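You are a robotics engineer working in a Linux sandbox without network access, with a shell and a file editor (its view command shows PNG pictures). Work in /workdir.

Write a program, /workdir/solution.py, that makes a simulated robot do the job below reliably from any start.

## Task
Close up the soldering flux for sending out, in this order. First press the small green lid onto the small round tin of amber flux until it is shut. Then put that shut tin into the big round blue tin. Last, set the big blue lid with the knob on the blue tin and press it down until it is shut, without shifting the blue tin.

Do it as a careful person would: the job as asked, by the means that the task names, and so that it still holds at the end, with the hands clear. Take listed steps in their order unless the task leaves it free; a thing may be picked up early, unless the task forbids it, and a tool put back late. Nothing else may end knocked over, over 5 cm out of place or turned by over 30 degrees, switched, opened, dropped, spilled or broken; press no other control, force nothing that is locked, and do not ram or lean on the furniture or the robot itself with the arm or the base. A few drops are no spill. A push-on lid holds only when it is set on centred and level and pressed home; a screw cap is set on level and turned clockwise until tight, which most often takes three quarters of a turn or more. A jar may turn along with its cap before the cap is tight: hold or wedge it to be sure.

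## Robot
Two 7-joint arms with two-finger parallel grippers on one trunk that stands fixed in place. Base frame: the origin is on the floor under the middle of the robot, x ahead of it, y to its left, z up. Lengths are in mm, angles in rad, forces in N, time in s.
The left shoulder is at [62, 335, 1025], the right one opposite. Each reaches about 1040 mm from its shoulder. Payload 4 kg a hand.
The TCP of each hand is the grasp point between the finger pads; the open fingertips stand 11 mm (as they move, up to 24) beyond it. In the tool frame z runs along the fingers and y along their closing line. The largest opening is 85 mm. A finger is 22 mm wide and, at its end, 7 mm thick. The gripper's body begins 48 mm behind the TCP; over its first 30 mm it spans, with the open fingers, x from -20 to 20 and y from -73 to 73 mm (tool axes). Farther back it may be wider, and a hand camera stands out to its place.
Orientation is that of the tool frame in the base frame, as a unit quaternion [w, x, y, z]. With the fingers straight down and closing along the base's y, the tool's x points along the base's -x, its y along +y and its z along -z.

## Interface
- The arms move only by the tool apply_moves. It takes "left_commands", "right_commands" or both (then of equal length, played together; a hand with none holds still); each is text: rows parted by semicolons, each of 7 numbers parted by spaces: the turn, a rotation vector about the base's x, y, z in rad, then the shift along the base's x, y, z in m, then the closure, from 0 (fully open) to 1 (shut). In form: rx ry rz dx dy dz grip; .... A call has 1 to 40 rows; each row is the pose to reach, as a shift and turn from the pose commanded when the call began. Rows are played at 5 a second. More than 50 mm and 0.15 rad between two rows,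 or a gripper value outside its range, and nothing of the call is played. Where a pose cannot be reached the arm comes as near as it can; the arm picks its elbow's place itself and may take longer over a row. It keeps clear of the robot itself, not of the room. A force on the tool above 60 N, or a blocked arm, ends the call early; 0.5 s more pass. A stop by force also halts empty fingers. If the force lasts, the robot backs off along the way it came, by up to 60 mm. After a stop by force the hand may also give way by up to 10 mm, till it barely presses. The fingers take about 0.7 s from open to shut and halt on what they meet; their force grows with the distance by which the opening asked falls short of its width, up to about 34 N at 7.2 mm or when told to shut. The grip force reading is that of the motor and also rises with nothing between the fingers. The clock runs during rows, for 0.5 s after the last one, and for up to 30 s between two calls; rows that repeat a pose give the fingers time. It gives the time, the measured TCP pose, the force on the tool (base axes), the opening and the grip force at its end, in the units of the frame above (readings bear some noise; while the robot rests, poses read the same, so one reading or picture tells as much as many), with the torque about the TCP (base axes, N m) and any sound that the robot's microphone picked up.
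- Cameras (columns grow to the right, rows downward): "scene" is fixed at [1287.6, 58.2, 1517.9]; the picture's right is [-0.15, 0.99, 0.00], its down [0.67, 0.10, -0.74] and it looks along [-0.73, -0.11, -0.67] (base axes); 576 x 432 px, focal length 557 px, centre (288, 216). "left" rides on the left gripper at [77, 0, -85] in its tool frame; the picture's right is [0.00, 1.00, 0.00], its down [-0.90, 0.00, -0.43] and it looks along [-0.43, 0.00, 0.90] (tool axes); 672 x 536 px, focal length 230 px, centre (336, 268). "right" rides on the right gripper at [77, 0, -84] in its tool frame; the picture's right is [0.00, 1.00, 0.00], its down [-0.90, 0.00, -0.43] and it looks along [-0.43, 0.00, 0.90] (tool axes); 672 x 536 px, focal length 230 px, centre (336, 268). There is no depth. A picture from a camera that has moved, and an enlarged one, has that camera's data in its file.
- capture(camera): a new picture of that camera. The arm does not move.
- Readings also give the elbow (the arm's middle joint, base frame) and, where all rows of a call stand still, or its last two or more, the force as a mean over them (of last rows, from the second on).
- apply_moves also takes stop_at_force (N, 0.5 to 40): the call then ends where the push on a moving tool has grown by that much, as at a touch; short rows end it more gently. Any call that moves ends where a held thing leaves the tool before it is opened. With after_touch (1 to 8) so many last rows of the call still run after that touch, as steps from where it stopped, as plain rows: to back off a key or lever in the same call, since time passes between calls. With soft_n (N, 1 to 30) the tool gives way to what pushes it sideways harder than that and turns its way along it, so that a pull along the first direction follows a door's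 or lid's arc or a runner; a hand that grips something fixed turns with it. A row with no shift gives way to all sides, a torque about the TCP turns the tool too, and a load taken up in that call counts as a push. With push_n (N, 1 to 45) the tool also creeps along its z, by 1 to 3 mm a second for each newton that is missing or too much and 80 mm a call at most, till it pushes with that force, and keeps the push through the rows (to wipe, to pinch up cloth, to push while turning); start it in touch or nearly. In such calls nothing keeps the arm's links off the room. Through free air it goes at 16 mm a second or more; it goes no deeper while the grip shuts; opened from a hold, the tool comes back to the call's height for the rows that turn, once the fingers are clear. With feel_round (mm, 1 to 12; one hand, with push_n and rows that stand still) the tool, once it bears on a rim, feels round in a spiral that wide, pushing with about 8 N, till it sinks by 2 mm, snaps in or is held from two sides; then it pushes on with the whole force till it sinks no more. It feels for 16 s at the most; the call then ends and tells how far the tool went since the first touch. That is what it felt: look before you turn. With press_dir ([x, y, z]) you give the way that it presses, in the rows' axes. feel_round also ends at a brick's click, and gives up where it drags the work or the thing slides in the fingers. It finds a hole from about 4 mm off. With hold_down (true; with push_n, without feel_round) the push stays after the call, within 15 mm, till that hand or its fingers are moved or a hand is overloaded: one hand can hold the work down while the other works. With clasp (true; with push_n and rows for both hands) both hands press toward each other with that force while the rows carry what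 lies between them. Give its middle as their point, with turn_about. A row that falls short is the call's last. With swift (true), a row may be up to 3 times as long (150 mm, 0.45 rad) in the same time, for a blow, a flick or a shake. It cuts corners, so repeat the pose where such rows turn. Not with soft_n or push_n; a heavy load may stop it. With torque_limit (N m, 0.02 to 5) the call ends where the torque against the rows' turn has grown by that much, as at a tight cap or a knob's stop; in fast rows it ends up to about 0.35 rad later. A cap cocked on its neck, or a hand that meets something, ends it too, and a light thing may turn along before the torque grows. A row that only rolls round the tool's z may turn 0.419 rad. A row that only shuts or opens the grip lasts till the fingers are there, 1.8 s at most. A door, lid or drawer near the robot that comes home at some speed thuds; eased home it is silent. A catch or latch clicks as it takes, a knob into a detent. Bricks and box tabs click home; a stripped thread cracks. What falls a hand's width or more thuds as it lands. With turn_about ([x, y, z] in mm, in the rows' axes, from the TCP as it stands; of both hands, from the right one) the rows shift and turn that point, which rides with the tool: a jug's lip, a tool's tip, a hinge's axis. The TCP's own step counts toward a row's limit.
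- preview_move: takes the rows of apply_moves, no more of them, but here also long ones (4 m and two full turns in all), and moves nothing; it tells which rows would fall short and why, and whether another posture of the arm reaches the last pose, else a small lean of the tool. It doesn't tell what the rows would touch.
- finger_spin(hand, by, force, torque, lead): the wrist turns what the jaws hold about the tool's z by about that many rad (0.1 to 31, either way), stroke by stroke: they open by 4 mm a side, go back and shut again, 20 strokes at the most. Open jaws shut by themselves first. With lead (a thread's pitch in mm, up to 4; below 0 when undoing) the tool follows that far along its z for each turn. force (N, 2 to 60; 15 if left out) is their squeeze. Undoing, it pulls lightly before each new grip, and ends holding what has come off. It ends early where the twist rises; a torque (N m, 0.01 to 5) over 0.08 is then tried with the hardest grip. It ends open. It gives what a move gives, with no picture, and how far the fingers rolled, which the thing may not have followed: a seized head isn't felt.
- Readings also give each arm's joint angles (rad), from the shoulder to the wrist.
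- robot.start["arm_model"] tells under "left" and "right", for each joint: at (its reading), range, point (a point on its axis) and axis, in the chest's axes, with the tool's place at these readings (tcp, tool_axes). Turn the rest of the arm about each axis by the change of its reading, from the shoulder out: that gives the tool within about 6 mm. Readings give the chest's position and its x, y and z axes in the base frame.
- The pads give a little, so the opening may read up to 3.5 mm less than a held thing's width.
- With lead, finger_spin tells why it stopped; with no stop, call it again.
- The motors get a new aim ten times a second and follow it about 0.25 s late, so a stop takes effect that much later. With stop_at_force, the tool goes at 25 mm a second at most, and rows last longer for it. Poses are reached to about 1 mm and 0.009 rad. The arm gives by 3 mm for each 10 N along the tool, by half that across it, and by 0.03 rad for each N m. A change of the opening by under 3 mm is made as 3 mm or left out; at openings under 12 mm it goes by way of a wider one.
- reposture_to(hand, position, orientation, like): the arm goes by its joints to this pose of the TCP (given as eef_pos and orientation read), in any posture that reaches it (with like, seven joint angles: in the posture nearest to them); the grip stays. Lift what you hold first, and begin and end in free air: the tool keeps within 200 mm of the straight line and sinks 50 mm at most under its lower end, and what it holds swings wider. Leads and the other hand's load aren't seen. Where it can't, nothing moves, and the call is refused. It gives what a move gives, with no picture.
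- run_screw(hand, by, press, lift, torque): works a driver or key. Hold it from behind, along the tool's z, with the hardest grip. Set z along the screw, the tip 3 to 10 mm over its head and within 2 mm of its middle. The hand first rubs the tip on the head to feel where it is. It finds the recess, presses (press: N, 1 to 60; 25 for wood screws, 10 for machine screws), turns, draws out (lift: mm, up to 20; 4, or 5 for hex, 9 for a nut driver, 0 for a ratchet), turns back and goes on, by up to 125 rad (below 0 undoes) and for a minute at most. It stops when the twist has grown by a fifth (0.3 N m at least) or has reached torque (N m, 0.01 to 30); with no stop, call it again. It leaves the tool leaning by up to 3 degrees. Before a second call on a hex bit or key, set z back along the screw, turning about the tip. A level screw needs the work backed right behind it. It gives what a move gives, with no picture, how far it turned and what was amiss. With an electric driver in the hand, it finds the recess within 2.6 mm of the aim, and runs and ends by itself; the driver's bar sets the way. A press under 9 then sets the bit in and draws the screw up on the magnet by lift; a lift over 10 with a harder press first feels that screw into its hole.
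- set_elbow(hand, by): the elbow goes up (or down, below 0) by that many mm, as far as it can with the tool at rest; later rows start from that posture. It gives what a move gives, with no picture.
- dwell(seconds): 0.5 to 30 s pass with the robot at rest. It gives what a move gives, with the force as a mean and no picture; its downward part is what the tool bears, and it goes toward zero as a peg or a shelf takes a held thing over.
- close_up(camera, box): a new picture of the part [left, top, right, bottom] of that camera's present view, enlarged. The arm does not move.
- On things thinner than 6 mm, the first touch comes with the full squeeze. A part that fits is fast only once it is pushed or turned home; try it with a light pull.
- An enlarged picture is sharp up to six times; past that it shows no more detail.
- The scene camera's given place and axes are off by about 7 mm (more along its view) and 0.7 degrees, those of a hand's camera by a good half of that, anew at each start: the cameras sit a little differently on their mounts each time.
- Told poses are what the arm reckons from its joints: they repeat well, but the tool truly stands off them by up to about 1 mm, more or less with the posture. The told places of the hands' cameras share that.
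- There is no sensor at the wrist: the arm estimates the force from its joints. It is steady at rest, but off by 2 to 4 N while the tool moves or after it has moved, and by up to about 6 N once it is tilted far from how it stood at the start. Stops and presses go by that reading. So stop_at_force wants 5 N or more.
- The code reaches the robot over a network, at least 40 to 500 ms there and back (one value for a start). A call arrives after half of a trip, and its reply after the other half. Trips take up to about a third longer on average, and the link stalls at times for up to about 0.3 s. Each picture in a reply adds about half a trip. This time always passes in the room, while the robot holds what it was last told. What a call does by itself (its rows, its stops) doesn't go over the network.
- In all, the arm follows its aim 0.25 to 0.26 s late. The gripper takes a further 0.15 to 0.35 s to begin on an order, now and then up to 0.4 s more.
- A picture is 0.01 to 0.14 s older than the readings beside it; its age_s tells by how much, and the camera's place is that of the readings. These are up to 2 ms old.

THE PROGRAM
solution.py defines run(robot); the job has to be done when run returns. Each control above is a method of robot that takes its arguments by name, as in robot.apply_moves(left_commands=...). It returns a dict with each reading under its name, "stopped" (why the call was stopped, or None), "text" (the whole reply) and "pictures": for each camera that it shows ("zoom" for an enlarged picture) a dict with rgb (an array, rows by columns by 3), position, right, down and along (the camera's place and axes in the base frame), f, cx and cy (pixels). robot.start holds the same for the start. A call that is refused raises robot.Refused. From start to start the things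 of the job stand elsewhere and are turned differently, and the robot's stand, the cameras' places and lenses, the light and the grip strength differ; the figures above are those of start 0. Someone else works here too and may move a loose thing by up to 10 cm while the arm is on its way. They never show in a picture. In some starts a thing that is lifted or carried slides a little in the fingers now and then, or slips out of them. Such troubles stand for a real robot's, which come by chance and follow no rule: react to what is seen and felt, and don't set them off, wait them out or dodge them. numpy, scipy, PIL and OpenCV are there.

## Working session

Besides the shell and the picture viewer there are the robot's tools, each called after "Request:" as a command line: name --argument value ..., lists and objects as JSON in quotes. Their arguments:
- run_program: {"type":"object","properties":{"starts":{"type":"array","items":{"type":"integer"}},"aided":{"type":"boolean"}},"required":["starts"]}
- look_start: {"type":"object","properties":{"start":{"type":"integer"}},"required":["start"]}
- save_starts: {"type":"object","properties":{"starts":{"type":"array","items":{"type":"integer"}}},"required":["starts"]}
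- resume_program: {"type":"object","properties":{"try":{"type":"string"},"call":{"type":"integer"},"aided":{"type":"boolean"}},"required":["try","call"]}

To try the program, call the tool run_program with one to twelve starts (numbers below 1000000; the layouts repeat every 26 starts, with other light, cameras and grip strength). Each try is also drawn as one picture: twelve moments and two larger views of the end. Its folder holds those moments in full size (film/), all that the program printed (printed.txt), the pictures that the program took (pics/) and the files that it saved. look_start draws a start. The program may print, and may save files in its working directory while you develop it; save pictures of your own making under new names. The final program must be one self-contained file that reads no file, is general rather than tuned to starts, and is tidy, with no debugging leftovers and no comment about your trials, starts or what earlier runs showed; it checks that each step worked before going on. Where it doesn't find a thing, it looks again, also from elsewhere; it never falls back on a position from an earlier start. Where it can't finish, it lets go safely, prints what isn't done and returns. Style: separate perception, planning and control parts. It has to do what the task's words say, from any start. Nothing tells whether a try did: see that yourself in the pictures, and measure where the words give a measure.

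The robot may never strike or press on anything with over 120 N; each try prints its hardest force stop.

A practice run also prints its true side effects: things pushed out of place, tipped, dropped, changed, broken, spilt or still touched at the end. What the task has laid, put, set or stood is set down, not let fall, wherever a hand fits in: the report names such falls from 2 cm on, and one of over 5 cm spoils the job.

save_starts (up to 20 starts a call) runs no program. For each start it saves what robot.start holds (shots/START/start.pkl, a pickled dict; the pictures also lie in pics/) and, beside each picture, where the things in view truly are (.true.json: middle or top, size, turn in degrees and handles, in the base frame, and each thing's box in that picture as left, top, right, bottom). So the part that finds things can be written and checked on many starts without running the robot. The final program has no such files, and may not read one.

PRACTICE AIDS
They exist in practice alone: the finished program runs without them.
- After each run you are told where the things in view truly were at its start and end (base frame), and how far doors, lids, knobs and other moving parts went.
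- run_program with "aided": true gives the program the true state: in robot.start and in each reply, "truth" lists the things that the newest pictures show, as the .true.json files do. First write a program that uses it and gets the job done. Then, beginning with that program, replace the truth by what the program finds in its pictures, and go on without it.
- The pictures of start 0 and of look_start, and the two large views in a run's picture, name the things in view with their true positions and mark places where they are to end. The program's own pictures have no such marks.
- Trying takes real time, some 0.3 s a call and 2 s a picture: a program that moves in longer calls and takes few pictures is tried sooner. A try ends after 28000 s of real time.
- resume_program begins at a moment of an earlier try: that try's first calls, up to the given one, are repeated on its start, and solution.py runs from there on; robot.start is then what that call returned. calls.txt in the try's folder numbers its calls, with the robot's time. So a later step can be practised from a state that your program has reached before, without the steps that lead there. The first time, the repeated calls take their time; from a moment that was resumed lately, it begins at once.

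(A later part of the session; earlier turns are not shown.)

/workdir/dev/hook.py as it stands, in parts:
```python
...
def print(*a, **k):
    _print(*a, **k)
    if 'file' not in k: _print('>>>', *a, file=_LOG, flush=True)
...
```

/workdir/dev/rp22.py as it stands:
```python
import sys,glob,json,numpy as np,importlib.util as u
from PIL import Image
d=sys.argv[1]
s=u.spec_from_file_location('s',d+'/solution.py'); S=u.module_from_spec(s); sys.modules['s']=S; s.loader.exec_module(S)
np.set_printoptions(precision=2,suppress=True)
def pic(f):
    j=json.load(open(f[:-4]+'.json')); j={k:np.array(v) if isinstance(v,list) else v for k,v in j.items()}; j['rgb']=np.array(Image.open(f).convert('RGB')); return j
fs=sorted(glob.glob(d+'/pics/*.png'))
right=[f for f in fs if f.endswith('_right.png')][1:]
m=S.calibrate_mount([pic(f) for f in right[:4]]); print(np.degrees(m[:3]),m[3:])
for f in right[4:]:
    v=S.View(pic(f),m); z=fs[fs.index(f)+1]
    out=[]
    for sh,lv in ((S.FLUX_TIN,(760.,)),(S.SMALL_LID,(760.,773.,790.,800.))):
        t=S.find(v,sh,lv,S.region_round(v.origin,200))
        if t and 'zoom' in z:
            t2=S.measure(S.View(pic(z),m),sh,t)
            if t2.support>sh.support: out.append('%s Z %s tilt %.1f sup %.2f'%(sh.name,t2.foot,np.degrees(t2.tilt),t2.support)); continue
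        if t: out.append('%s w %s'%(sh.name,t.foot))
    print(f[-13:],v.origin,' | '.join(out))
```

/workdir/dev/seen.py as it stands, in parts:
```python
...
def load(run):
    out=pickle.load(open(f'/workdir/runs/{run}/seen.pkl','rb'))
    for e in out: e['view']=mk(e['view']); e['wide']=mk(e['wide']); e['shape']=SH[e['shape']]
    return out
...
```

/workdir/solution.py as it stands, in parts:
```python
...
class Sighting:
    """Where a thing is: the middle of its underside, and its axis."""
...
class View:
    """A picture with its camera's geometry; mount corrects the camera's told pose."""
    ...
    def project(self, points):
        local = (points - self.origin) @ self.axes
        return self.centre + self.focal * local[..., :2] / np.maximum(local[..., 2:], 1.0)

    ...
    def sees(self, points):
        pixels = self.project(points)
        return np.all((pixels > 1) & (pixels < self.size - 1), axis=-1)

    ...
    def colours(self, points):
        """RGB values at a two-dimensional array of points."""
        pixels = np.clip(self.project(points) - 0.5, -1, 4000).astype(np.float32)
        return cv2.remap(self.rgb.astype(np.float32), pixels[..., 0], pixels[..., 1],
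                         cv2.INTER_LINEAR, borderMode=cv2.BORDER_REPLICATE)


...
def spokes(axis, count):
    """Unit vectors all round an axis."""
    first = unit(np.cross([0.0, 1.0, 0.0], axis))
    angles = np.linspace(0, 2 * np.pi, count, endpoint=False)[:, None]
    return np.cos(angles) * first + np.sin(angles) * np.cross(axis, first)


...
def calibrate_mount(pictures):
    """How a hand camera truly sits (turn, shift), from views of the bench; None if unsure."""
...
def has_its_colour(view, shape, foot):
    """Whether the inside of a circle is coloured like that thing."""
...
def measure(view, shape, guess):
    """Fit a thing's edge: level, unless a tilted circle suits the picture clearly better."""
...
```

View /workdir/dev/verify_034.png

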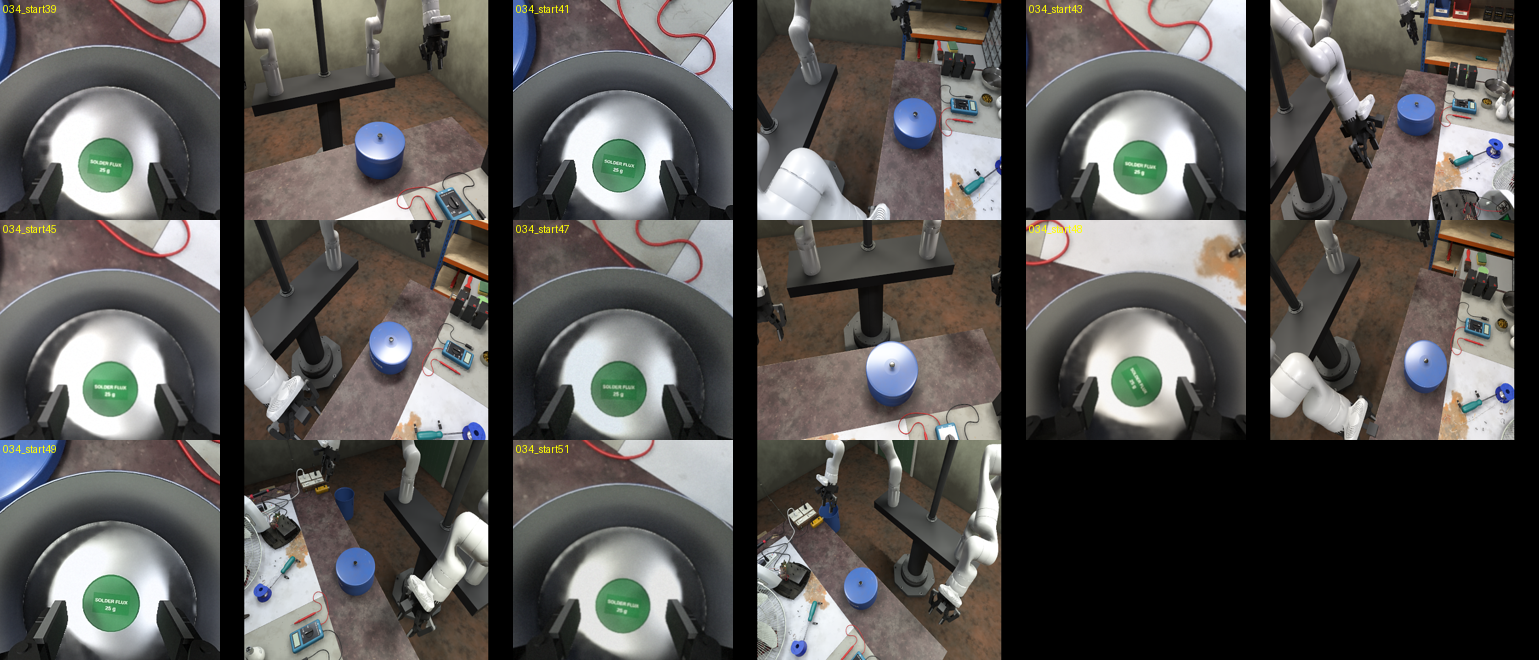

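Request:
run_program --starts '[1040,2081,3122,4163,5204,6245,7286,8327,9368,10409,11450,12491]' --aided false

```text
start 1040: the program ran to its end; ended at 331 s after 216 calls; force stops 0; side effects: none; picture: runs/035_start1040/film.png
truly, at the start (base frame, mm): flux tin middle [690.0, -241.0, 769.0], turned 52.0 degrees; spares tin middle [711.0, -64.0, 802.0], turned 17.0 degrees; lid middle [740.0, 250.0, 777.0], turned -90.0 degrees
truly, at the end (base frame, mm): spares tin middle [711.0, -64.0, 802.0], turned 17.0 degrees; lid middle [711.0, -64.0, 848.0], turned -114.0 degrees; six volt battery middle [915.0, 395.0, 813.0], turned -93.0 degrees; torch charging plug middle [688.0, -701.0, 797.0], turned -90.0 degrees; torch slider middle [631.0, -705.0, 792.0], slid to 0.0 (shut 0.0, open 7.0); yellow torch middle [649.0, -705.0, 775.0], turned -90.0 degrees; six volt battery middle [975.0, 391.0, 813.0], turned -89.0 degrees; soldering iron switch middle [649.0, -785.0, 800.0], turned to -12.0 degrees (shut -12.0, open 12.0); black meter lead middle [925.0, 233.0, 763.0]; fan bottom plate middle [1004.0, -464.0, 787.0], turned -68.0 degrees; power strip switch middle [740.0, -785.0, 800.0], turned to 12.0 degrees (shut -12.0, open 12.0); worn power switch button middle [981.0, -578.0, 807.0], slid to -0.0 (shut 0.0, open 3.0); red battery connector middle [1011.0, -472.0, 807.0], turned -68.0 degrees; worn power switch middle [989.0, -564.0, 805.0], turned -118.0 degrees; black battery wire middle [1011.0, -439.0, 796.0]
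truly, parts that move: torch slider slides from 0 (shut) to 7 (open) mm: 0 at the start, 0 to 0 on the way, 0 at the end; soldering iron switch turns from -12 (shut) to 12 (open) degrees: -12 at the start, -12 to -12 on the way, -12 at the end; power strip switch turns from -12 (shut) to 12 (open) degrees: 12 at the start, 12 to 12 on the way, 12 at the end; new power switch button slides from 0 (shut) to 3 (open) mm: -0 at the start, -0 to -0 on the way, -0 at the end; worn power switch button slides from 0 (shut) to 3 (open) mm: -0 at the start, -0 to -0 on the way, -0 at the end; voltmeter dial turns from 0 (shut) to 90 (open) degrees: 0 at the start, 0 to 0 on the way, 0 at the end; brass wool slides from 0 (shut) to 11 (open) mm: -0 at the start, -0 to -0 on the way, -0 at the end
Setback: the right hand was stopped on its way (stopped in row 9 (right hand): the held thing left the tool; the commanded pose is now the measured one).
Setback: the right hand was stopped on its way (stopped in row 8 (right hand): the held thing left the tool; the commanded pose is now the measured one).
All three steps are done.

start 2081: the program ran to its end; ended at 257 s after 143 calls; force stops 0; side effects: none; picture: runs/035_start2081/film.png
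truly, at the start (base frame, mm): flux tin middle [700.0, -266.0, 769.0], turned 166.0 degrees; spares tin middle [742.0, -35.0, 802.0], turned 162.0 degrees; lid middle [740.0, 350.0, 777.0], turned -90.0 degrees
truly, at the end (base frame, mm): spares tin middle [742.0, -35.0, 802.0], turned 162.0 degrees; lid middle [742.0, -35.0, 848.0], turned -120.0 degrees; torch slider middle [631.0, -605.0, 792.0], slid to 0.0 (shut 0.0, open 7.0); torch charging plug middle [688.0, -601.0, 797.0], turned -90.0 degrees; yellow torch middle [649.0, -605.0, 775.0], turned -90.0 degrees; soldering iron switch middle [649.0, -685.0, 800.0], turned to -12.0 degrees (shut -12.0, open 12.0); power strip switch middle [740.0, -685.0, 800.0], turned to 12.0 degrees (shut -12.0, open 12.0); soldering iron plug middle [653.0, -758.0, 810.0], turned -90.0 degrees; black meter lead middle [925.0, 333.0, 763.0]; power strip plug middle [743.0, -758.0, 810.0], turned -90.0 degrees; power strip cord middle [845.0, -685.0, 790.0]; worn power switch button middle [981.0, -478.0, 807.0], slid to -0.0 (shut 0.0, open 3.0); charger lead middle [915.0, -611.0, 778.0]; worn power switch middle [989.0, -464.0, 805.0], turned -118.0 degrees; fan bottom plate middle [1004.0, -364.0, 787.0], turned -68.0 degrees
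truly, parts that move: soldering iron switch turns from -12 (shut) to 12 (open) degrees: -12 at the start, -12 to -12 on the way, -12 at the end; power strip switch turns from -12 (shut) to 12 (open) degrees: 12 at the start, 12 to 12 on the way, 12 at the end; new power switch button slides from 0 (shut) to 3 (open) mm: -0 at the start, -0 to -0 on the way, -0 at the end; worn power switch button slides from 0 (shut) to 3 (open) mm: -0 at the start, -0 to -0 on the way, -0 at the end; torch slider slides from 0 (shut) to 7 (open) mm: 0 at the start, 0 to 0 on the way, 0 at the end; fan speed slider slides from 0 (shut) to 5 (open) mm: 0 at the start, 0 to 0 on the way, 0 at the end; voltmeter dial turns from 0 (shut) to 90 (open) degrees: 0 at the start, 0 to 0 on the way, 0 at the end; brass wool slides from 0 (shut) to 11 (open) mm: -0 at the start, -0 to -0 on the way, -0 at the end
All three steps are done.

start 3122: the program ran to its end; ended at 715 s after 478 calls; force stops 0; side effects: none; picture: runs/035_start3122/film.png
truly, at the start (base frame, mm): flux tin middle [811.0, -386.0, 769.0], turned 126.0 degrees; spares tin middle [728.0, 28.0, 802.0], turned -39.0 degrees; lid middle [740.0, 300.0, 777.0], turned -90.0 degrees
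truly, at the end (base frame, mm): spares tin middle [728.0, 28.0, 802.0], turned -39.0 degrees; lid middle [728.0, 28.0, 848.0], turned -112.0 degrees; torch charging plug middle [688.0, -651.0, 797.0], turned -90.0 degrees; torch slider middle [631.0, -655.0, 792.0], slid to 0.0 (shut 0.0, open 7.0); yellow torch middle [649.0, -655.0, 775.0], turned -90.0 degrees; soldering iron switch middle [649.0, -735.0, 800.0], turned to -12.0 degrees (shut -12.0, open 12.0); power strip switch middle [740.0, -735.0, 800.0], turned to 12.0 degrees (shut -12.0, open 12.0); black meter lead middle [925.0, 283.0, 763.0]; worn power switch button middle [981.0, -528.0, 807.0], slid to -0.0 (shut 0.0, open 3.0); fan bottom plate middle [1004.0, -414.0, 787.0], turned -68.0 degrees; worn power switch middle [989.0, -514.0, 805.0], turned -118.0 degrees; red battery connector middle [1011.0, -422.0, 807.0], turned -68.0 degrees; soldering iron plug middle [653.0, -808.0, 810.0], turned -90.0 degrees; black battery wire middle [1011.0, -389.0, 796.0]; power strip cord middle [845.0, -735.0, 790.0]; charger lead middle [915.0, -661.0, 778.0]
truly, parts that move: soldering iron switch turns from -12 (shut) to 12 (open) degrees: -12 at the start, -12 to -12 on the way, -12 at the end; power strip switch turns from -12 (shut) to 12 (open) degrees: 12 at the start, 12 to 12 on the way, 12 at the end; new power switch button slides from 0 (shut) to 3 (open) mm: -0 at the start, -0 to -0 on the way, -0 at the end; worn power switch button slides from 0 (shut) to 3 (open) mm: -0 at the start, -0 to -0 on the way, -0 at the end; voltmeter dial turns from 0 (shut) to 90 (open) degrees: 0 at the start, 0 to 0 on the way, 0 at the end; fan speed slider slides from 0 (shut) to 5 (open) mm: 0 at the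 start, 0 to 0 on the way, 0 at the end; night lamp slider slides from 0 (shut) to 5 (open) mm: 0 at the start, 0 to 0 on the way, 0 at the end; torch slider slides from 0 (shut) to 7 (open) mm: 0 at the start, 0 to 0 on the way, 0 at the end
Setback: the green lid could not be brought over the flux tin.
Setback: the right hand was stopped on its way (stopped in row 4 (right hand): the held thing left the tool; the commanded pose is now the measured one).
Setback: the green lid did not lie flat.
Setback: the green lid could not be brought over the flux tin.
Setback: the green lid could not be brought over the flux tin.
Setback: the right hand was stopped on its way (stopped in row 6 (right hand): the held thing left the tool; the commanded pose is now the measured one).
Setback: the green lid could not be brought over the flux tin.
Setback: the green lid could not be brought over the flux tin.
All three steps are done.

start 4163: the program ran to its end; ended at 261 s after 140 calls; force stops 0; side effects: none; picture: runs/035_start4163/film.png
truly, at the start (base frame, mm): flux tin middle [782.0, -135.0, 769.0], turned 78.0 degrees; spares tin middle [728.0, 64.0, 802.0], turned 177.0 degrees; lid middle [740.0, 300.0, 777.0], turned -90.0 degrees
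truly, at the end (base frame, mm): spares tin middle [728.0, 64.0, 802.0], turned 177.0 degrees; lid middle [728.0, 64.0, 848.0], turned -109.0 degrees; torch charging plug middle [688.0, -651.0, 797.0], turned -90.0 degrees; torch slider middle [631.0, -655.0, 792.0], slid to 0.0 (shut 0.0, open 7.0); yellow torch middle [649.0, -655.0, 775.0], turned -90.0 degrees; six volt battery middle [915.0, 445.0, 813.0], turned -93.0 degrees; soldering iron switch middle [649.0, -735.0, 800.0], turned to -12.0 degrees (shut -12.0, open 12.0); power strip switch middle [741.0, -735.0, 800.0], turned to 12.0 degrees (shut -12.0, open 12.0); six volt battery middle [975.0, 441.0, 813.0], turned -89.0 degrees; black meter lead middle [925.0, 283.0, 763.0]; worn power switch button middle [981.0, -528.0, 807.0], slid to -0.0 (shut 0.0, open 3.0); fan bottom plate middle [1004.0, -414.0, 787.0], turned -68.0 degrees; worn power switch middle [989.0, -514.0, 805.0], turned -118.0 degrees; soldering iron plug middle [653.0, -808.0, 810.0], turned -90.0 degrees; power strip cord middle [845.0, -735.0, 790.0]; black battery wire middle [1011.0, -388.0, 796.0]
truly, parts that move: soldering iron switch turns from -12 (shut) to 12 (open) degrees: -12 at the start, -12 to -12 on the way, -12 at the end; power strip switch turns from -12 (shut) to 12 (open) degrees: 12 at the start, 12 to 12 on the way, 12 at the end; new power switch button slides from 0 (shut) to 3 (open) mm: -0 at the start, -0 to -0 on the way, -0 at the end; voltmeter dial turns from 0 (shut) to 90 (open) degrees: 0 at the start, 0 to 0 on the way, 0 at the end; brass wool slides from 0 (shut) to 11 (open) mm: -0 at the start, -0 to -0 on the way, -0 at the end; torch slider slides from 0 (shut) to 7 (open) mm: 0 at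 the start, 0 to 0 on the way, 0 at the end; worn power switch button slides from 0 (shut) to 3 (open) mm: -0 at the start, -0 to -0 on the way, -0 at the end
All three steps are done.

start 5204: the program ran to its end; ended at 248 s after 150 calls; force stops 0; side effects: none; picture: runs/035_start5204/film.png
truly, at the start (base frame, mm): flux tin middle [804.0, -196.0, 769.0], turned -103.0 degrees; spares tin middle [682.0, -28.0, 802.0], turned 99.0 degrees; lid middle [690.0, 250.0, 777.0], turned -90.0 degrees
truly, at the end (base frame, mm): spares tin middle [682.0, -28.0, 802.0], turned 99.0 degrees; lid middle [682.0, -28.0, 848.0], turned -113.0 degrees; torch charging plug middle [638.0, -701.0, 797.0], turned -90.0 degrees; torch slider middle [581.0, -705.0, 792.0], slid to 0.0 (shut 0.0, open 7.0); yellow torch middle [599.0, -705.0, 775.0], turned -90.0 degrees; fan bottom plate middle [954.0, -464.0, 787.0], turned -68.0 degrees; black meter lead middle [875.0, 233.0, 763.0]; red battery connector middle [961.0, -472.0, 807.0], turned -68.0 degrees; black battery wire middle [961.0, -439.0, 796.0]; worn power switch button middle [931.0, -578.0, 807.0], slid to -0.0 (shut 0.0, open 3.0); worn power switch middle [939.0, -564.0, 805.0], turned -118.0 degrees; red battery wire middle [973.0, -460.0, 815.0]; fan control board middle [969.0, -529.0, 807.0], turned -118.0 degrees; new power switch button middle [896.0, -215.0, 765.0], slid to -0.0 (shut 0.0, open 3.0); new power switch middle [907.0, -228.0, 766.0], turned 130.0 degrees; soldering iron switch middle [599.0, -785.0, 800.0], turned to -12.0 degrees (shut -12.0, open 12.0)
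truly, parts that move: torch slider slides from 0 (shut) to 7 (open) mm: 0 at the start, 0 to 0 on the way, 0 at the end; new power switch button slides from 0 (shut) to 3 (open) mm: -0 at the start, -0 to -0 on the way, -0 at the end; worn power switch button slides from 0 (shut) to 3 (open) mm: -0 at the start, -0 to -0 on the way, -0 at the end; voltmeter dial turns from 0 (shut) to 90 (open) degrees: 0 at the start, 0 to 0 on the way, 0 at the end; soldering iron switch turns from -12 (shut) to 12 (open) degrees: -12 at the start, -12 to -12 on the way, -12 at the end; power strip switch turns from -12 (shut) to 12 (open) degrees: 12 at the start, 12 to 12 on the way, 12 at the end; brass wool slides from 0 (shut) to 11 (open) mm: -0 at the start, -0 to -0 on the way, -0 at the end
Setback: the right hand was stopped on its way (stopped in row 10 (right hand): the held thing left the tool; the commanded pose is now the measured one).
All three steps are done.

start 6245: the program ran to its end; ended at 276 s after 146 calls; force stops 0; side effects: none; picture: runs/035_start6245/film.png
truly, at the start (base frame, mm): flux tin middle [811.0, -357.0, 769.0], turned -74.0 degrees; spares tin middle [759.0, 33.0, 802.0], turned 96.0 degrees; lid middle [790.0, 300.0, 777.0], turned -90.0 degrees
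truly, at the end (base frame, mm): spares tin middle [759.0, 33.0, 802.0], turned 96.0 degrees; lid middle [759.0, 33.0, 848.0], turned -111.0 degrees; torch slider middle [681.0, -655.0, 792.0], slid to 0.0 (shut 0.0, open 7.0); torch charging plug middle [738.0, -651.0, 797.0], turned -90.0 degrees; yellow torch middle [699.0, -655.0, 775.0], turned -90.0 degrees; soldering iron switch middle [699.0, -735.0, 800.0], turned to -12.0 degrees (shut -12.0, open 12.0); six volt battery middle [965.0, 445.0, 813.0], turned -93.0 degrees; power strip switch middle [790.0, -735.0, 800.0], turned to 12.0 degrees (shut -12.0, open 12.0); soldering iron plug middle [703.0, -808.0, 810.0], turned -90.0 degrees
truly, parts that move: torch slider slides from 0 (shut) to 7 (open) mm: 0 at the start, 0 to 0 on the way, 0 at the end; soldering iron switch turns from -12 (shut) to 12 (open) degrees: -12 at the start, -12 to -12 on the way, -12 at the end; power strip switch turns from -12 (shut) to 12 (open) degrees: 12 at the start, 12 to 12 on the way, 12 at the end; new power switch button slides from 0 (shut) to 3 (open) mm: -0 at the start, -0 to -0 on the way, -0 at the end; worn power switch button slides from 0 (shut) to 3 (open) mm: -0 at the start, -0 to -0 on the way, -0 at the end; voltmeter dial turns from 0 (shut) to 90 (open) degrees: 0 at the start, 0 to 0 on the way, 0 at the end; fan speed slider slides from 0 (shut) to 5 (open) mm: 0 at the start, 0 to 0 on the way, 0 at the end; brass wool slides from 0 (shut) to 11 (open) mm: -0 at the start, -0 to -0 on the way, -0 at the end
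All three steps are done.

start 7286: the program ran to its end; ended at 260 s after 143 calls; force stops 0; side effects: none; picture: runs/035_start7286/film.png
truly, at the start (base frame, mm): flux tin middle [677.0, -160.0, 769.0], turned -24.0 degrees; spares tin middle [686.0, 69.0, 802.0], turned -80.0 degrees; lid middle [740.0, 300.0, 777.0], turned -90.0 degrees
truly, at the end (base frame, mm): spares tin middle [686.0, 69.0, 802.0], turned -80.0 degrees; lid middle [686.0, 69.0, 848.0], turned -110.0 degrees; torch charging plug middle [688.0, -651.0, 797.0], turned -90.0 degrees; torch slider middle [631.0, -655.0, 792.0], slid to 0.0 (shut 0.0, open 7.0); yellow torch middle [649.0, -655.0, 775.0], turned -90.0 degrees; soldering iron switch middle [649.0, -735.0, 800.0], turned to -12.0 degrees (shut -12.0, open 12.0); power strip switch middle [740.0, -735.0, 800.0], turned to 12.0 degrees (shut -12.0, open 12.0); black meter lead middle [925.0, 283.0, 763.0]; worn power switch button middle [981.0, -528.0, 807.0], slid to -0.0 (shut 0.0, open 3.0); fan bottom plate middle [1004.0, -414.0, 787.0], turned -68.0 degrees; worn power switch middle [989.0, -514.0, 805.0], turned -118.0 degrees; soldering iron plug middle [653.0, -808.0, 810.0], turned -90.0 degrees; power strip cord middle [845.0, -735.0, 790.0]; black battery wire middle [1011.0, -389.0, 796.0]; charger lead middle [915.0, -661.0, 778.0]
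truly, parts that move: torch slider slides from 0 (shut) to 7 (open) mm: 0 at the start, 0 to 0 on the way, 0 at the end; soldering iron switch turns from -12 (shut) to 12 (open) degrees: -12 at the start, -12 to -12 on the way, -12 at the end; power strip switch turns from -12 (shut) to 12 (open) degrees: 12 at the start, 12 to 12 on the way, 12 at the end; new power switch button slides from 0 (shut) to 3 (open) mm: -0 at the start, -0 to -0 on the way, -0 at the end; voltmeter dial turns from 0 (shut) to 90 (open) degrees: 0 at the start, 0 to 0 on the way, 0 at the end; worn power switch button slides from 0 (shut) to 3 (open) mm: -0 at the start, -0 to -0 on the way, -0 at the end
All three steps are done.

start 8327: the program ran to its end; ended at 287 s after 143 calls; force stops 0; side effects: none; picture: runs/035_start8327/film.png
truly, at the start (base frame, mm): flux tin middle [597.0, -197.0, 769.0], turned 21.0 degrees; spares tin middle [693.0, -10.0, 802.0], turned 179.0 degrees; lid middle [690.0, 350.0, 777.0], turned -90.0 degrees
truly, at the end (base frame, mm): spares tin middle [693.0, -10.0, 802.0], turned 179.0 degrees; lid middle [693.0, -10.0, 848.0], turned -120.0 degrees; torch charging plug middle [638.0, -601.0, 797.0], turned -90.0 degrees; torch slider middle [581.0, -605.0, 792.0], slid to 0.0 (shut 0.0, open 7.0); yellow torch middle [599.0, -605.0, 775.0], turned -90.0 degrees; soldering iron switch middle [599.0, -685.0, 800.0], turned to -12.0 degrees (shut -12.0, open 12.0); power strip switch middle [690.0, -685.0, 800.0], turned to 12.0 degrees (shut -12.0, open 12.0); black meter lead middle [875.0, 333.0, 763.0]; worn power switch button middle [931.0, -478.0, 807.0], slid to -0.0 (shut 0.0, open 3.0); worn power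 switch middle [939.0, -464.0, 805.0], turned -118.0 degrees; power strip cord middle [795.0, -685.0, 790.0]; charger lead middle [865.0, -611.0, 778.0]; fan bottom plate middle [954.0, -364.0, 787.0], turned -68.0 degrees; soldering iron plug middle [603.0, -758.0, 810.0], turned -90.0 degrees; power strip plug middle [693.0, -758.0, 810.0], turned -90.0 degrees; red battery connector middle [961.0, -372.0, 807.0], turned -68.0 degrees
truly, parts that move: voltmeter dial turns from 0 (shut) to 90 (open) degrees: 0 at the start, 0 to 0 on the way, 0 at the end; torch slider slides from 0 (shut) to 7 (open) mm: 0 at the start, 0 to 0 on the way, 0 at the end; soldering iron switch turns from -12 (shut) to 12 (open) degrees: -12 at the start, -12 to -12 on the way, -12 at the end; power strip switch turns from -12 (shut) to 12 (open) degrees: 12 at the start, 12 to 12 on the way, 12 at the end; new power switch button slides from 0 (shut) to 3 (open) mm: -0 at the start, -0 to -0 on the way, -0 at the end; worn power switch button slides from 0 (shut) to 3 (open) mm: -0 at the start, -0 to -0 on the way, -0 at the end; fan speed slider slides from 0 (shut) to 5 (open) mm: 0 at the start, 0 to 0 on the way, 0 at the end
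All three steps are done.

start 9368: the program ran to its end; ended at 250 s after 146 calls; force stops 0; side effects: none; picture: runs/035_start9368/film.png
truly, at the start (base frame, mm): flux tin middle [757.0, -270.0, 769.0], turned 134.0 degrees; spares tin middle [733.0, 2.0, 802.0], turned -5.0 degrees; lid middle [790.0, 300.0, 777.0], turned -90.0 degrees
truly, at the end (base frame, mm): spares tin middle [733.0, 2.0, 802.0], turned -5.0 degrees; lid middle [733.0, 2.0, 848.0], turned -113.0 degrees; torch slider middle [681.0, -655.0, 792.0], slid to 0.0 (shut 0.0, open 7.0); torch charging plug middle [738.0, -651.0, 797.0], turned -90.0 degrees; yellow torch middle [699.0, -655.0, 775.0], turned -90.0 degrees; soldering iron switch middle [699.0, -735.0, 800.0], turned to -12.0 degrees (shut -12.0, open 12.0); six volt battery middle [965.0, 445.0, 813.0], turned -93.0 degrees; power strip switch middle [790.0, -735.0, 800.0], turned to 12.0 degrees (shut -12.0, open 12.0); soldering iron plug middle [703.0, -808.0, 810.0], turned -90.0 degrees; black meter lead middle [975.0, 283.0, 763.0]
truly, parts that move: soldering iron switch turns from -12 (shut) to 12 (open) degrees: -12 at the start, -12 to -12 on the way, -12 at the end; power strip switch turns from -12 (shut) to 12 (open) degrees: 12 at the start, 12 to 12 on the way, 12 at the end; new power switch button slides from 0 (shut) to 3 (open) mm: -0 at the start, -0 to -0 on the way, -0 at the end; worn power switch button slides from 0 (shut) to 3 (open) mm: -0 at the start, -0 to -0 on the way, -0 at the end; torch slider slides from 0 (shut) to 7 (open) mm: 0 at the start, 0 to 0 on the way, 0 at the end; voltmeter dial turns from 0 (shut) to 90 (open) degrees: 0 at the start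, 0 to 0 on the way, 0 at the end
All three steps are done.

start 10409: the program ran to its end; ended at 284 s after 146 calls; force stops 0; side effects: none; picture: runs/035_start10409/film.png
truly, at the start (base frame, mm): flux tin middle [655.0, -208.0, 769.0], turned -79.0 degrees; spares tin middle [693.0, 39.0, 802.0], turned 96.0 degrees; lid middle [740.0, 300.0, 777.0], turned -90.0 degrees
truly, at the end (base frame, mm): spares tin middle [693.0, 39.0, 802.0], turned 96.0 degrees; lid middle [693.0, 39.0, 848.0], turned -112.0 degrees; torch charging plug middle [688.0, -651.0, 797.0], turned -90.0 degrees; torch slider middle [631.0, -655.0, 792.0], slid to 0.0 (shut 0.0, open 7.0); yellow torch middle [649.0, -655.0, 775.0], turned -90.0 degrees; soldering iron switch middle [649.0, -735.0, 800.0], turned to -12.0 degrees (shut -12.0, open 12.0); power strip switch middle [740.0, -735.0, 800.0], turned to 12.0 degrees (shut -12.0, open 12.0); black meter lead middle [925.0, 283.0, 763.0]; worn power switch button middle [981.0, -528.0, 807.0], slid to -0.0 (shut 0.0, open 3.0); fan bottom plate middle [1004.0, -414.0, 787.0], turned -68.0 degrees; worn power switch middle [989.0, -514.0, 805.0], turned -118.0 degrees; soldering iron plug middle [653.0, -808.0, 810.0], turned -90.0 degrees; red battery connector middle [1011.0, -422.0, 807.0], turned -68.0 degrees; power strip cord middle [845.0, -735.0, 790.0]; charger lead middle [915.0, -661.0, 778.0]; black battery wire middle [1011.0, -389.0, 796.0]
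truly, parts that move: torch slider slides from 0 (shut) to 7 (open) mm: 0 at the start, 0 to 0 on the way, 0 at the end; soldering iron switch turns from -12 (shut) to 12 (open) degrees: -12 at the start, -12 to -12 on the way, -12 at the end; power strip switch turns from -12 (shut) to 12 (open) degrees: 12 at the start, 12 to 12 on the way, 12 at the end; new power switch button slides from 0 (shut) to 3 (open) mm: -0 at the start, -0 to -0 on the way, -0 at the end; worn power switch button slides from 0 (shut) to 3 (open) mm: -0 at the start, -0 to -0 on the way, -0 at the end; voltmeter dial turns from 0 (shut) to 90 (open) degrees: 0 at the start, 0 to 0 on the way, 0 at the end
All three steps are done.

start 11450: the program ran to its end; ended at 249 s after 143 calls; force stops 0; side effects: none; picture: runs/035_start11450/film.png
truly, at the start (base frame, mm): flux tin middle [638.0, -101.0, 769.0], turned -42.0 degrees; spares tin middle [710.0, 50.0, 802.0], turned -90.0 degrees; lid middle [690.0, 300.0, 777.0], turned -90.0 degrees
truly, at the end (base frame, mm): spares tin middle [711.0, 49.0, 802.0], turned -90.0 degrees; lid middle [711.0, 49.0, 848.0], turned -111.0 degrees; torch charging plug middle [638.0, -651.0, 797.0], turned -90.0 degrees; six volt battery middle [865.0, 445.0, 813.0], turned -93.0 degrees; torch slider middle [581.0, -655.0, 792.0], slid to 0.0 (shut 0.0, open 7.0); yellow torch middle [599.0, -655.0, 775.0], turned -90.0 degrees; black meter lead middle [875.0, 283.0, 763.0]; soldering iron switch middle [599.0, -735.0, 800.0], turned to -12.0 degrees (shut -12.0, open 12.0); power strip switch middle [690.0, -735.0, 800.0], turned to 12.0 degrees (shut -12.0, open 12.0); worn power switch button middle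 [931.0, -528.0, 807.0], slid to -0.0 (shut 0.0, open 3.0); fan bottom plate middle [954.0, -414.0, 787.0], turned -68.0 degrees; worn power switch middle [939.0, -514.0, 805.0], turned -118.0 degrees; red battery connector middle [961.0, -422.0, 807.0], turned -68.0 degrees; red battery wire middle [973.0, -410.0, 815.0]; black battery wire middle [961.0, -389.0, 796.0]; fan control board middle [969.0, -479.0, 807.0], turned -118.0 degrees
truly, parts that move: voltmeter dial turns from 0 (shut) to 90 (open) degrees: 0 at the start, 0 to 0 on the way, 0 at the end; torch slider slides from 0 (shut) to 7 (open) mm: 0 at the start, 0 to 0 on the way, 0 at the end; soldering iron switch turns from -12 (shut) to 12 (open) degrees: -12 at the start, -12 to -12 on the way, -12 at the end; power strip switch turns from -12 (shut) to 12 (open) degrees: 12 at the start, 12 to 12 on the way, 12 at the end; new power switch button slides from 0 (shut) to 3 (open) mm: -0 at the start, -0 to -0 on the way, -0 at the end; worn power switch button slides from 0 (shut) to 3 (open) mm: -0 at the start, -0 to -0 on the way, -0 at the end
All three steps are done.

start 12491: the program ran to its end; ended at 310 s after 143 calls; force stops 0; side effects: none; picture: runs/035_start12491/film.png
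truly, at the start (base frame, mm): flux tin middle [590.0, -119.0, 769.0], turned -54.0 degrees; spares tin middle [680.0, 49.0, 802.0], turned 81.0 degrees; lid middle [690.0, 300.0, 777.0], turned -90.0 degrees
truly, at the end (base frame, mm): spares tin middle [680.0, 49.0, 802.0], turned 81.0 degrees; lid middle [680.0, 49.0, 848.0], turned -112.0 degrees; torch charging plug middle [638.0, -651.0, 797.0], turned -90.0 degrees; six volt battery middle [865.0, 445.0, 813.0], turned -93.0 degrees; torch slider middle [581.0, -655.0, 792.0], slid to 0.0 (shut 0.0, open 7.0); yellow torch middle [599.0, -655.0, 775.0], turned -90.0 degrees; six volt battery middle [925.0, 441.0, 813.0], turned -89.0 degrees; black meter lead middle [875.0, 283.0, 763.0]; soldering iron switch middle [599.0, -735.0, 800.0], turned to -12.0 degrees (shut -12.0, open 12.0); power strip switch middle [690.0, -735.0, 800.0], turned to 12.0 degrees (shut -12.0, open 12.0); worn power switch button middle [931.0, -528.0, 807.0], slid to -0.0 (shut 0.0, open 3.0); fan bottom plate middle [954.0, -414.0, 787.0], turned -68.0 degrees; worn power switch middle [939.0, -514.0, 805.0], turned -118.0 degrees; red battery connector middle [961.0, -422.0, 807.0], turned -68.0 degrees; red battery wire middle [973.0, -410.0, 815.0]; black battery wire middle [961.0, -389.0, 796.0]
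truly, parts that move: voltmeter dial turns from 0 (shut) to 90 (open) degrees: 0 at the start, 0 to 0 on the way, 0 at the end; torch slider slides from 0 (shut) to 7 (open) mm: 0 at the start, 0 to 0 on the way, 0 at the end; soldering iron switch turns from -12 (shut) to 12 (open) degrees: -12 at the start, -12 to -12 on the way, -12 at the end; power strip switch turns from -12 (shut) to 12 (open) degrees: 12 at the start, 12 to 12 on the way, 12 at the end; new power switch button slides from 0 (shut) to 3 (open) mm: -0 at the start, -0 to -0 on the way, -0 at the end; brass wool slides from 0 (shut) to 11 (open) mm: -0 at the start, -0 to -0 on the way, -0 at the end; worn power switch button slides from 0 (shut) to 3 (open) mm: -0 at the start, -0 to -0 on the way, -0 at the end
All three steps are done.
```

```bash
cd /workdir && python3 dev/verify.py 035; python3 dev/rp22.py runs/035_start3122 | cut -c1-170 | head -70
```

```text
runs/035_start1040 green lid foot [721.5 -59.3 775.5] tilt 0.0 off blue tin centre 11.1
runs/035_start2081 green lid foot [750.4 -31.2 776.2] tilt 0.0 off blue tin centre 9.8
runs/035_start3122 green lid foot [736.5  31.6 775.8] tilt 0.0 off blue tin centre 10.6
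runs/035_start4163 green lid foot [733.5  66.8 775. ] tilt 0.0 off blue tin centre 9.2
runs/035_start5204 green lid foot [690.8 -21.8 778. ] tilt 0.0 off blue tin centre 9.5
runs/035_start6245 green lid foot [765.6  39.3 775.2] tilt 0.0 off blue tin centre 9.0
runs/035_start7286 green lid foot [694.9  73.1 776.4] tilt 0.0 off blue tin centre 9.9
runs/035_start8327 green lid foot [703.3  -4.9 775.8] tilt 0.0 off blue tin centre 10.2
runs/035_start9368 green lid foot [740.    5.5 775.3] tilt 0.0 off blue tin centre 9.0
runs/035_start10409 green lid foot [699.6  44.6 775.1] tilt 0.0 off blue tin centre 10.2
runs/035_start11450 green lid foot [717.7  54.1 775.3] tilt 0.0 off blue tin centre 9.3
runs/035_start12491 green lid foot [688.7  52.5 775.7] tilt 0.0 off blue tin centre 8.9
[-0.22 -0.12 -0.22] [-2.51  1.86 -9.09]
021_right.png [ 709.32   38.46 1038.4 ] 
024_right.png [ 808.03 -244.43 1037.91] flux tin w [ 809.53 -386.71  761.5 ] | green lid Z [ 828.91 -251.01  760.13] tilt 0.0 sup 1.00
028_right.png [ 789.37 -378.07 1038.6 ] green lid w [ 828.47 -251.61  762.91]
033_right.png [ 790.   -377.89 1038.31] green lid w [ 828.58 -251.73  763.  ]
036_right.png [ 795.93 -355.55 1038.31] green lid w [ 828.69 -251.14  761.9 ]
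038_right.png [ 647.95 -447.02 1108.22] flux tin Z [ 809.43 -387.02  761.44] tilt 0.0 sup 1.00 | green lid w [ 826.17 -253.74  766.18]
045_right.png [ 860.34 -244.16  943.19] flux tin w [ 809.67 -386.96  761.26] | green lid Z [ 828.72 -251.01  760.96] tilt 0.0 sup 1.00
052_right.png [ 860.9  -244.81  900.22] flux tin w [ 809.72 -386.98  761.01] | green lid Z [ 829.02 -250.76  761.1 ] tilt 0.0 sup 0.93
057_right.png [ 796.29 -383.4   940.01] green lid w [ 763.96 -383.79  798.95]
060_right.png [ 778.29 -377.5   939.31] flux tin Z [ 809.72 -386.62  761.19] tilt 0.0 sup 0.99 | green lid w [ 746.22 -377.71  799.01]
063_right.png [ 796.6  -382.9   939.71] green lid w [ 764.19 -383.24  798.73]
066_right.png [ 777.7  -377.9   939.51] flux tin Z [ 809.56 -386.93  761.49] tilt 0.0 sup 0.95 | green lid w [ 745.44 -378.27  798.36]
069_right.png [ 796.4  -383.3   939.31] green lid w [ 763.96 -383.68  798.17]
072_right.png [ 778.   -377.7   939.61] flux tin Z [ 809.4  -386.67  761.33] tilt 0.0 sup 0.99 | green lid w [ 745.76 -378.05  798.61]
085_right.png [ 723.63   28.68 1038.1 ] 
088_right.png [ 826.74 -247.83 1037.91] flux tin w [ 809.54 -386.55  762.03] | green lid Z [ 828.31 -251.36  760.36] tilt 0.0 sup 1.00
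092_right.png [ 807.18 -382.92 1038.49] flux tin Z [ 809.47 -386.8   761.63] tilt 0.0 sup 1.00 | green lid w [ 827.94 -252.22  763.29]
096_right.png [ 859.85 -245.52  942.91] flux tin w [ 809.66 -386.84  761.26] | green lid Z [ 828.21 -251.17  761.07] tilt 0.0 sup 1.00
103_right.png [ 859.85 -244.82  900.51] flux tin w [ 809.88 -386.99  761.15] | green lid Z [ 828.78 -250.54  761.23] tilt 0.0 sup 0.93
108_right.png [ 796.27 -383.82  939.92] green lid w [ 764.46 -383.49  799.2 ]
111_right.png [ 777.27 -378.02  939.92] flux tin Z [ 809.45 -386.75  761.28] tilt 0.0 sup 0.93 | green lid w [ 745.54 -377.92  798.96]
120_right.png [ 724.14   29.06 1038.21] 
124_right.png [ 763.63 -380.07 1038.11] green lid Z [ 759.74 -384.62  770.37] tilt 19.0 sup 0.98
128_right.png [ 788.94 -383.67  944.21] flux tin w [ 809.68 -386.61  761.41] | green lid Z [ 760.53 -384.3   771.2 ] tilt 15.3 sup 0.82
135_right.png [ 790.04 -383.26  900.21] flux tin w [ 809.72 -386.82  761.47] | green lid Z [ 760.57 -383.66  769.18] tilt 13.9 sup 0.82
148_right.png [ 724.51   29.09 1037.52] 
151_right.png [ 826.58 -248.43 1037.72] flux tin w [ 809.53 -386.29  761.95] | green lid Z [ 827.11 -250.12  760.16] tilt 0.0 sup 1.00
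154_right.png [ 806.99 -383.9  1037.31] flux tin Z [ 809.8  -386.78  761.54] tilt 0.0 sup 1.00 | green lid w [ 827.06 -251.41  763.38]
159_right.png [ 858.98 -243.69  942.21] flux tin w [ 809.7  -386.74  761.13] | green lid Z [ 827.04 -250.2   760.84] tilt 0.0 sup 1.00
165_right.png [ 858.88 -243.79  900.31] flux tin w [ 809.79 -386.82  761.04] | green lid Z [ 827.34 -250.    761.03] tilt 0.0 sup 0.93
170_right.png [ 796.71 -382.96  940.  ] green lid w [ 764.47 -383.29  799.35]
173_right.png [ 778.59 -378.48  939.41] flux tin Z [ 809.7  -386.89  761.34] tilt 0.0 sup 0.93 | green lid w [ 746.4  -379.12  798.49]
176_right.png [ 796.79 -383.08  939.91] green lid w [ 764.46 -383.61  799.21]
179_right.png [ 778.49 -377.68  939.81] flux tin Z [ 809.62 -386.86  761.33] tilt 0.0 sup 0.96 | green lid w [ 746.45 -378.05  799.23]
182_right.png [ 797.   -383.38  939.51] green lid w [ 764.67 -383.88  798.4 ]
185_right.png [ 778.59 -377.78  940.01] flux tin Z [ 809.53 -386.7   761.56] tilt 0.0 sup 1.00 | green lid w [ 746.49 -378.27  799.  ]
196_right.png [ 724.07   29.08 1038.51] 
199_right.png [ 826.67 -247.72 1038.21] flux tin w [ 809.53 -386.28  762.01] | green lid Z [ 828.57 -251.25  760.39] tilt 0.0 sup 1.00
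203_right.png [ 807.28 -383.6  1037.81] flux tin Z [ 809.9  -386.84  761.67] tilt 0.0 sup 1.00 | green lid w [ 828.59 -252.41  763.15]
207_right.png [ 860.18 -244.47  942.8 ] flux tin w [ 809.66 -386.89  761.38] | green lid Z [ 828.51 -251.48  761.  ] tilt 0.0 sup 1.00
213_right.png [ 860.08 -244.78  900.41] green lid Z [ 828.42 -251.13  761.15] tilt 0.0 sup 0.88
218_right.png [ 797.43 -382.95  939.91] green lid w [ 764.66 -383.61  798.76]
221_right.png [ 778.08 -377.47  939.8 ] flux tin Z [ 809.6  -386.93  761.3 ] tilt 0.0 sup 0.91 | green lid w [ 745.79 -378.39  798.61]
224_right.png [ 796.91 -383.15  940.  ] green lid w [ 764.52 -383.92  799.05]
227_right.png [ 778.18 -377.47  940.2 ] flux tin w [ 809.6  -386.86  761.99] | green lid w [ 745.98 -378.41  799.06]
230_right.png [ 779.58 -377.17  939.8 ] green lid w [ 747.47 -377.98  799.53]
233_right.png [ 779.58 -377.17  939.9 ] green lid w [ 747.49 -377.98  799.62]
244_right.png [ 724.16   29.18 1038.01] 
247_right.png [ 827.57 -248.23 1037.72] flux tin w [ 809.49 -386.6   761.7 ] | green lid Z [ 828.73 -250.3   760.28] tilt 0.0 sup 1.00
250_right.png [ 789.47 -377.9  1038.21] green lid w [ 828.59 -251.04  762.77]
254_right.png [ 789.36 -377.37 1037.9 ] green lid w [ 828.67 -251.25  762.93]
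256_right.png [ 795.19 -354.61 1037.9 ] green lid w [ 828.71 -250.42  761.82]
258_right.png [ 648.13 -446.73 1107.72] flux tin Z [ 809.4  -386.98  761.36] tilt 0.0 sup 1.00 | green lid w [ 826.29 -252.86  765.69]
262_right.png [ 859.94 -243.29  942.5 ] flux tin w [ 809.77 -386.83  760.95] | green lid Z [ 828.96 -250.19  760.75] tilt 0.0 sup 1.00
269_right.png [ 859.94 -243.99  900.6 ] green lid Z [ 828.77 -250.23  761.2 ] tilt 0.0 sup 0.88
277_right.png [ 723.44   28.81 1038.3 ] 
281_right.png [ 826.17 -247.6  1038.31] flux tin w [ 809.53 -386.6   761.84] | green lid Z [ 837.5  -248.58  760.43] tilt 0.0 sup 1.00
284_right.png [ 806.47 -384.27 1038.2 ] flux tin Z [ 809.66 -386.73  761.44] tilt 0.0 sup 1.00 | green lid w [ 837.19 -249.44  762.89]
288_right.png [ 868.67 -242.83  942.42] green lid Z [ 837.29 -248.27  760.72] tilt 0.0 sup 1.00
295_right.png [ 868.03 -241.8   900.8 ] green lid Z [ 837.38 -248.03  761.39] tilt 0.0 sup 0.91
299_right.png [ 795.38 -383.05  939.5 ] green lid w [ 763.7  -383.86  798.41]
302_right.png [ 777.48 -378.16  939.4 ] flux tin Z [ 809.49 -386.7   761.25] tilt 0.0 sup 0.92 | green lid w [ 746.05 -378.91  798.46]
305_right.png [ 795.58 -383.46  939.5 ] green lid w [ 763.96 -384.22  798.49]
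308_right.png [ 777.98 -378.16  939.7 ] flux tin Z [ 809.57 -386.78  761.51] tilt 0.0 sup 1.00 | green lid w [ 746.54 -378.88  798.74]
311_right.png [ 795.28 -383.26  939.2 ] green lid w [ 763.68 -384.04  798.32]
314_right.png [ 777.78 -377.36  939.2 ] flux tin Z [ 809.64 -386.72  761.36] tilt 0.0 sup 0.97 | green lid w [ 746.33 -378.17  798.35]
325_right.png [ 723.24   28.98 1038.1 ] 
328_right.png [ 825.93 -248.28 1038.5 ] flux tin w [ 809.47 -386.69  761.97] | green lid Z [ 828.05 -251.13  760.5 ] tilt 0.0 sup 1.00
331_right.png [ 806.38 -383.79 1038.11] flux tin Z [ 809.5  -386.67  761.66] tilt 0.0 sup 1.00 | green lid w [ 827.88 -251.64  762.88]
```

View /workdir/dev/verify_035.png

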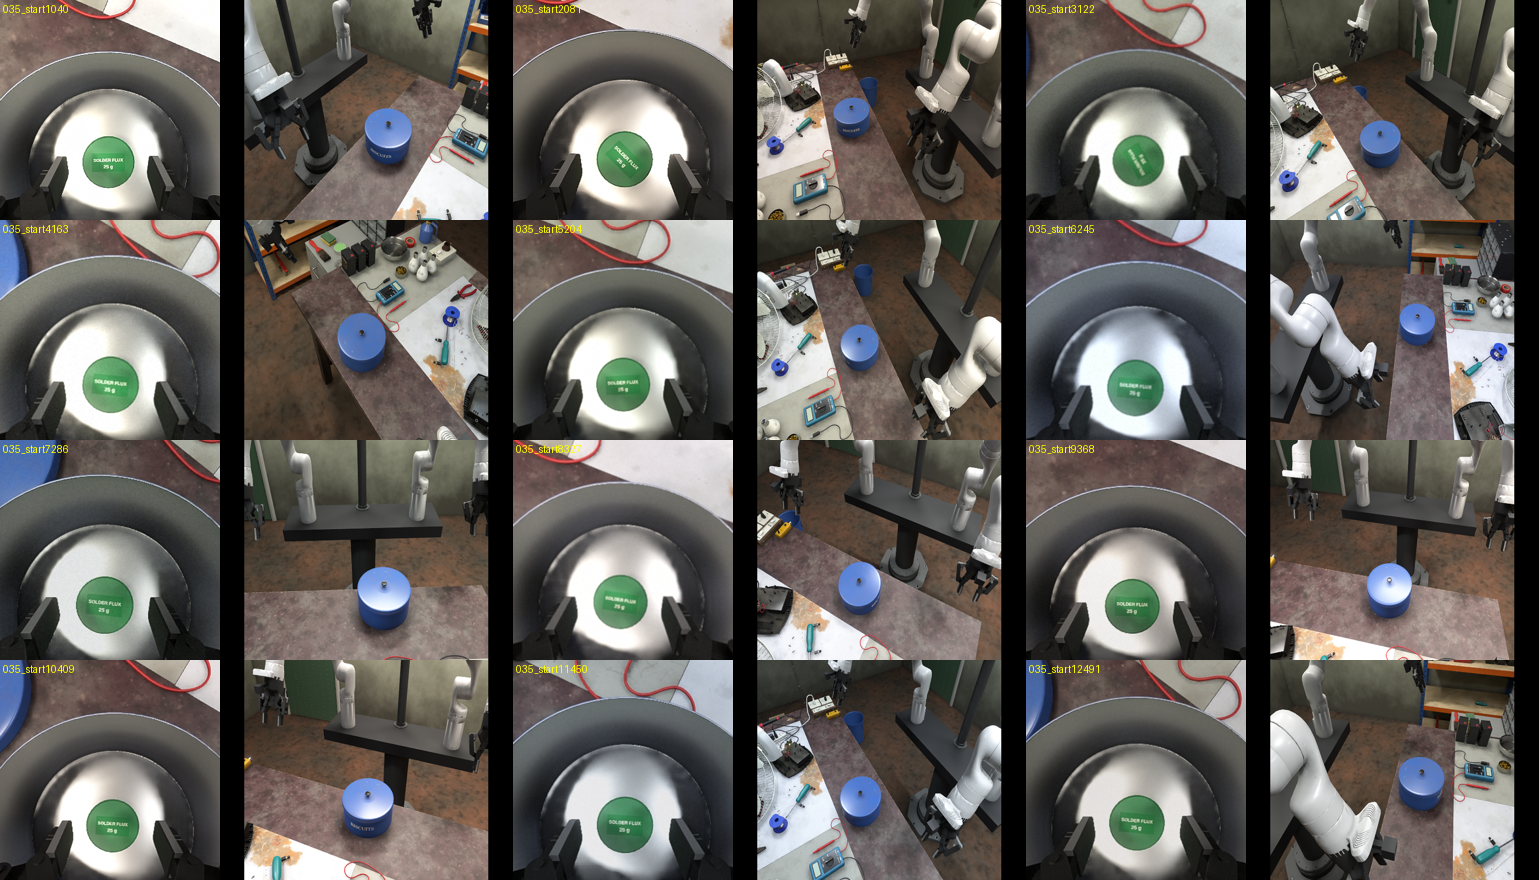

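```bash
cd /workdir && cat > dev/why.py <<'EOF'
import sys,glob,json,numpy as np,importlib.util as u
from PIL import Image
d='runs/035_start3122'
s=u.spec_from_file_location('s',sys.argv[1] if len(sys.argv)>1 else d+'/solution.py'); S=u.module_from_spec(s); sys.modules['s']=S; s.loader.exec_module(S)
np.set_printoptions(precision=2,suppress=True)
def pic(f):
    j=json.load(open(f[:-4]+'.json')); j={k:np.array(v) if isinstance(v,list) else v for k,v in j.items()}; j['rgb']=np.array(Image.open(f).convert('RGB')); return j
right=sorted(glob.glob(d+'/pics/*_right.png'))[1:]
m=S.calibrate_mount([pic(f) for f in right[:4]])
foot=np.array([809.6,-386.8,761.3]); tiles=[]
for n in (28,33,36,38,57,60,63,66,92,230):
    v=S.View(pic(d+'/pics/%03d_right.png'%n),m)
    shares = np.linspace(0.25, 0.92, 8)[:, None, None]
    points = foot + 18*S.UP + 26.5*shares*S.spokes(S.UP,36)
    r,g,b=v.colours(points)[v.sees(points)].T+10
    amber = np.mean((r > 1.08 * g) & (g > 1.08 * b) & (r > 1.3 * b)); gl=np.mean((r > 225) & (r >= b - 3))
    fit=S.measure(v,S.FLUX_TIN,S.Sighting(foot,S.UP))
    print(n,'amber %.2f glare %.2f'%(amber,gl),'median',np.median(r),np.median(g),np.median(b),'colour ok',S.has_its_colour(v,S.FLUX_TIN,foot),'support',fit.support)
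    x,y=v.project(foot+18*S.UP)
    tiles.append(Image.fromarray(v.rgb).crop((int(x)-60,int(y)-60,int(x)+60,int(y)+60)).resize((240,240),Image.BICUBIC))
sh=Image.new('RGB',(1200,480))
for i,t in enumerate(tiles): sh.paste(t,(240*(i%5),240*(i//5)))
sh.save('dev/why.png')
EOF
python3 dev/why.py
```

```text
28 amber 0.47 glare 0.70 median 231.16016 204.02832 179.27441 colour ok True support 0.21666666666666667
33 amber 0.44 glare 1.00 median 258.625 229.82422 202.2207 colour ok True support 0.37916666666666665
36 amber 0.00 glare 0.85 median 249.60547 250.55566 239.16895 colour ok True support 0.0
38 amber 1.00 glare 0.00 median 199.6875 137.74023 69.075195 colour ok True support 1.0
57 amber 0.38 glare 0.80 median 238.85645 213.45508 184.36084 colour ok True support 0.55
60 amber 0.19 glare 0.94 median 264.0498 252.48242 224.45703 colour ok True support 0.6083333333333333
63 amber 0.33 glare 0.87 median 260.98438 235.45312 204.05957 colour ok True support 0.5791666666666667
66 amber 0.24 glare 0.89 median 244.15137 227.69531 200.59375 colour ok True support 0.6375
92 amber 0.92 glare 0.81 median 234.95605 191.15137 156.29199 colour ok True support 1.0
230 amber 0.10 glare 0.94 median 264.1875 258.13672 233.21045 colour ok True support 0.6
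```

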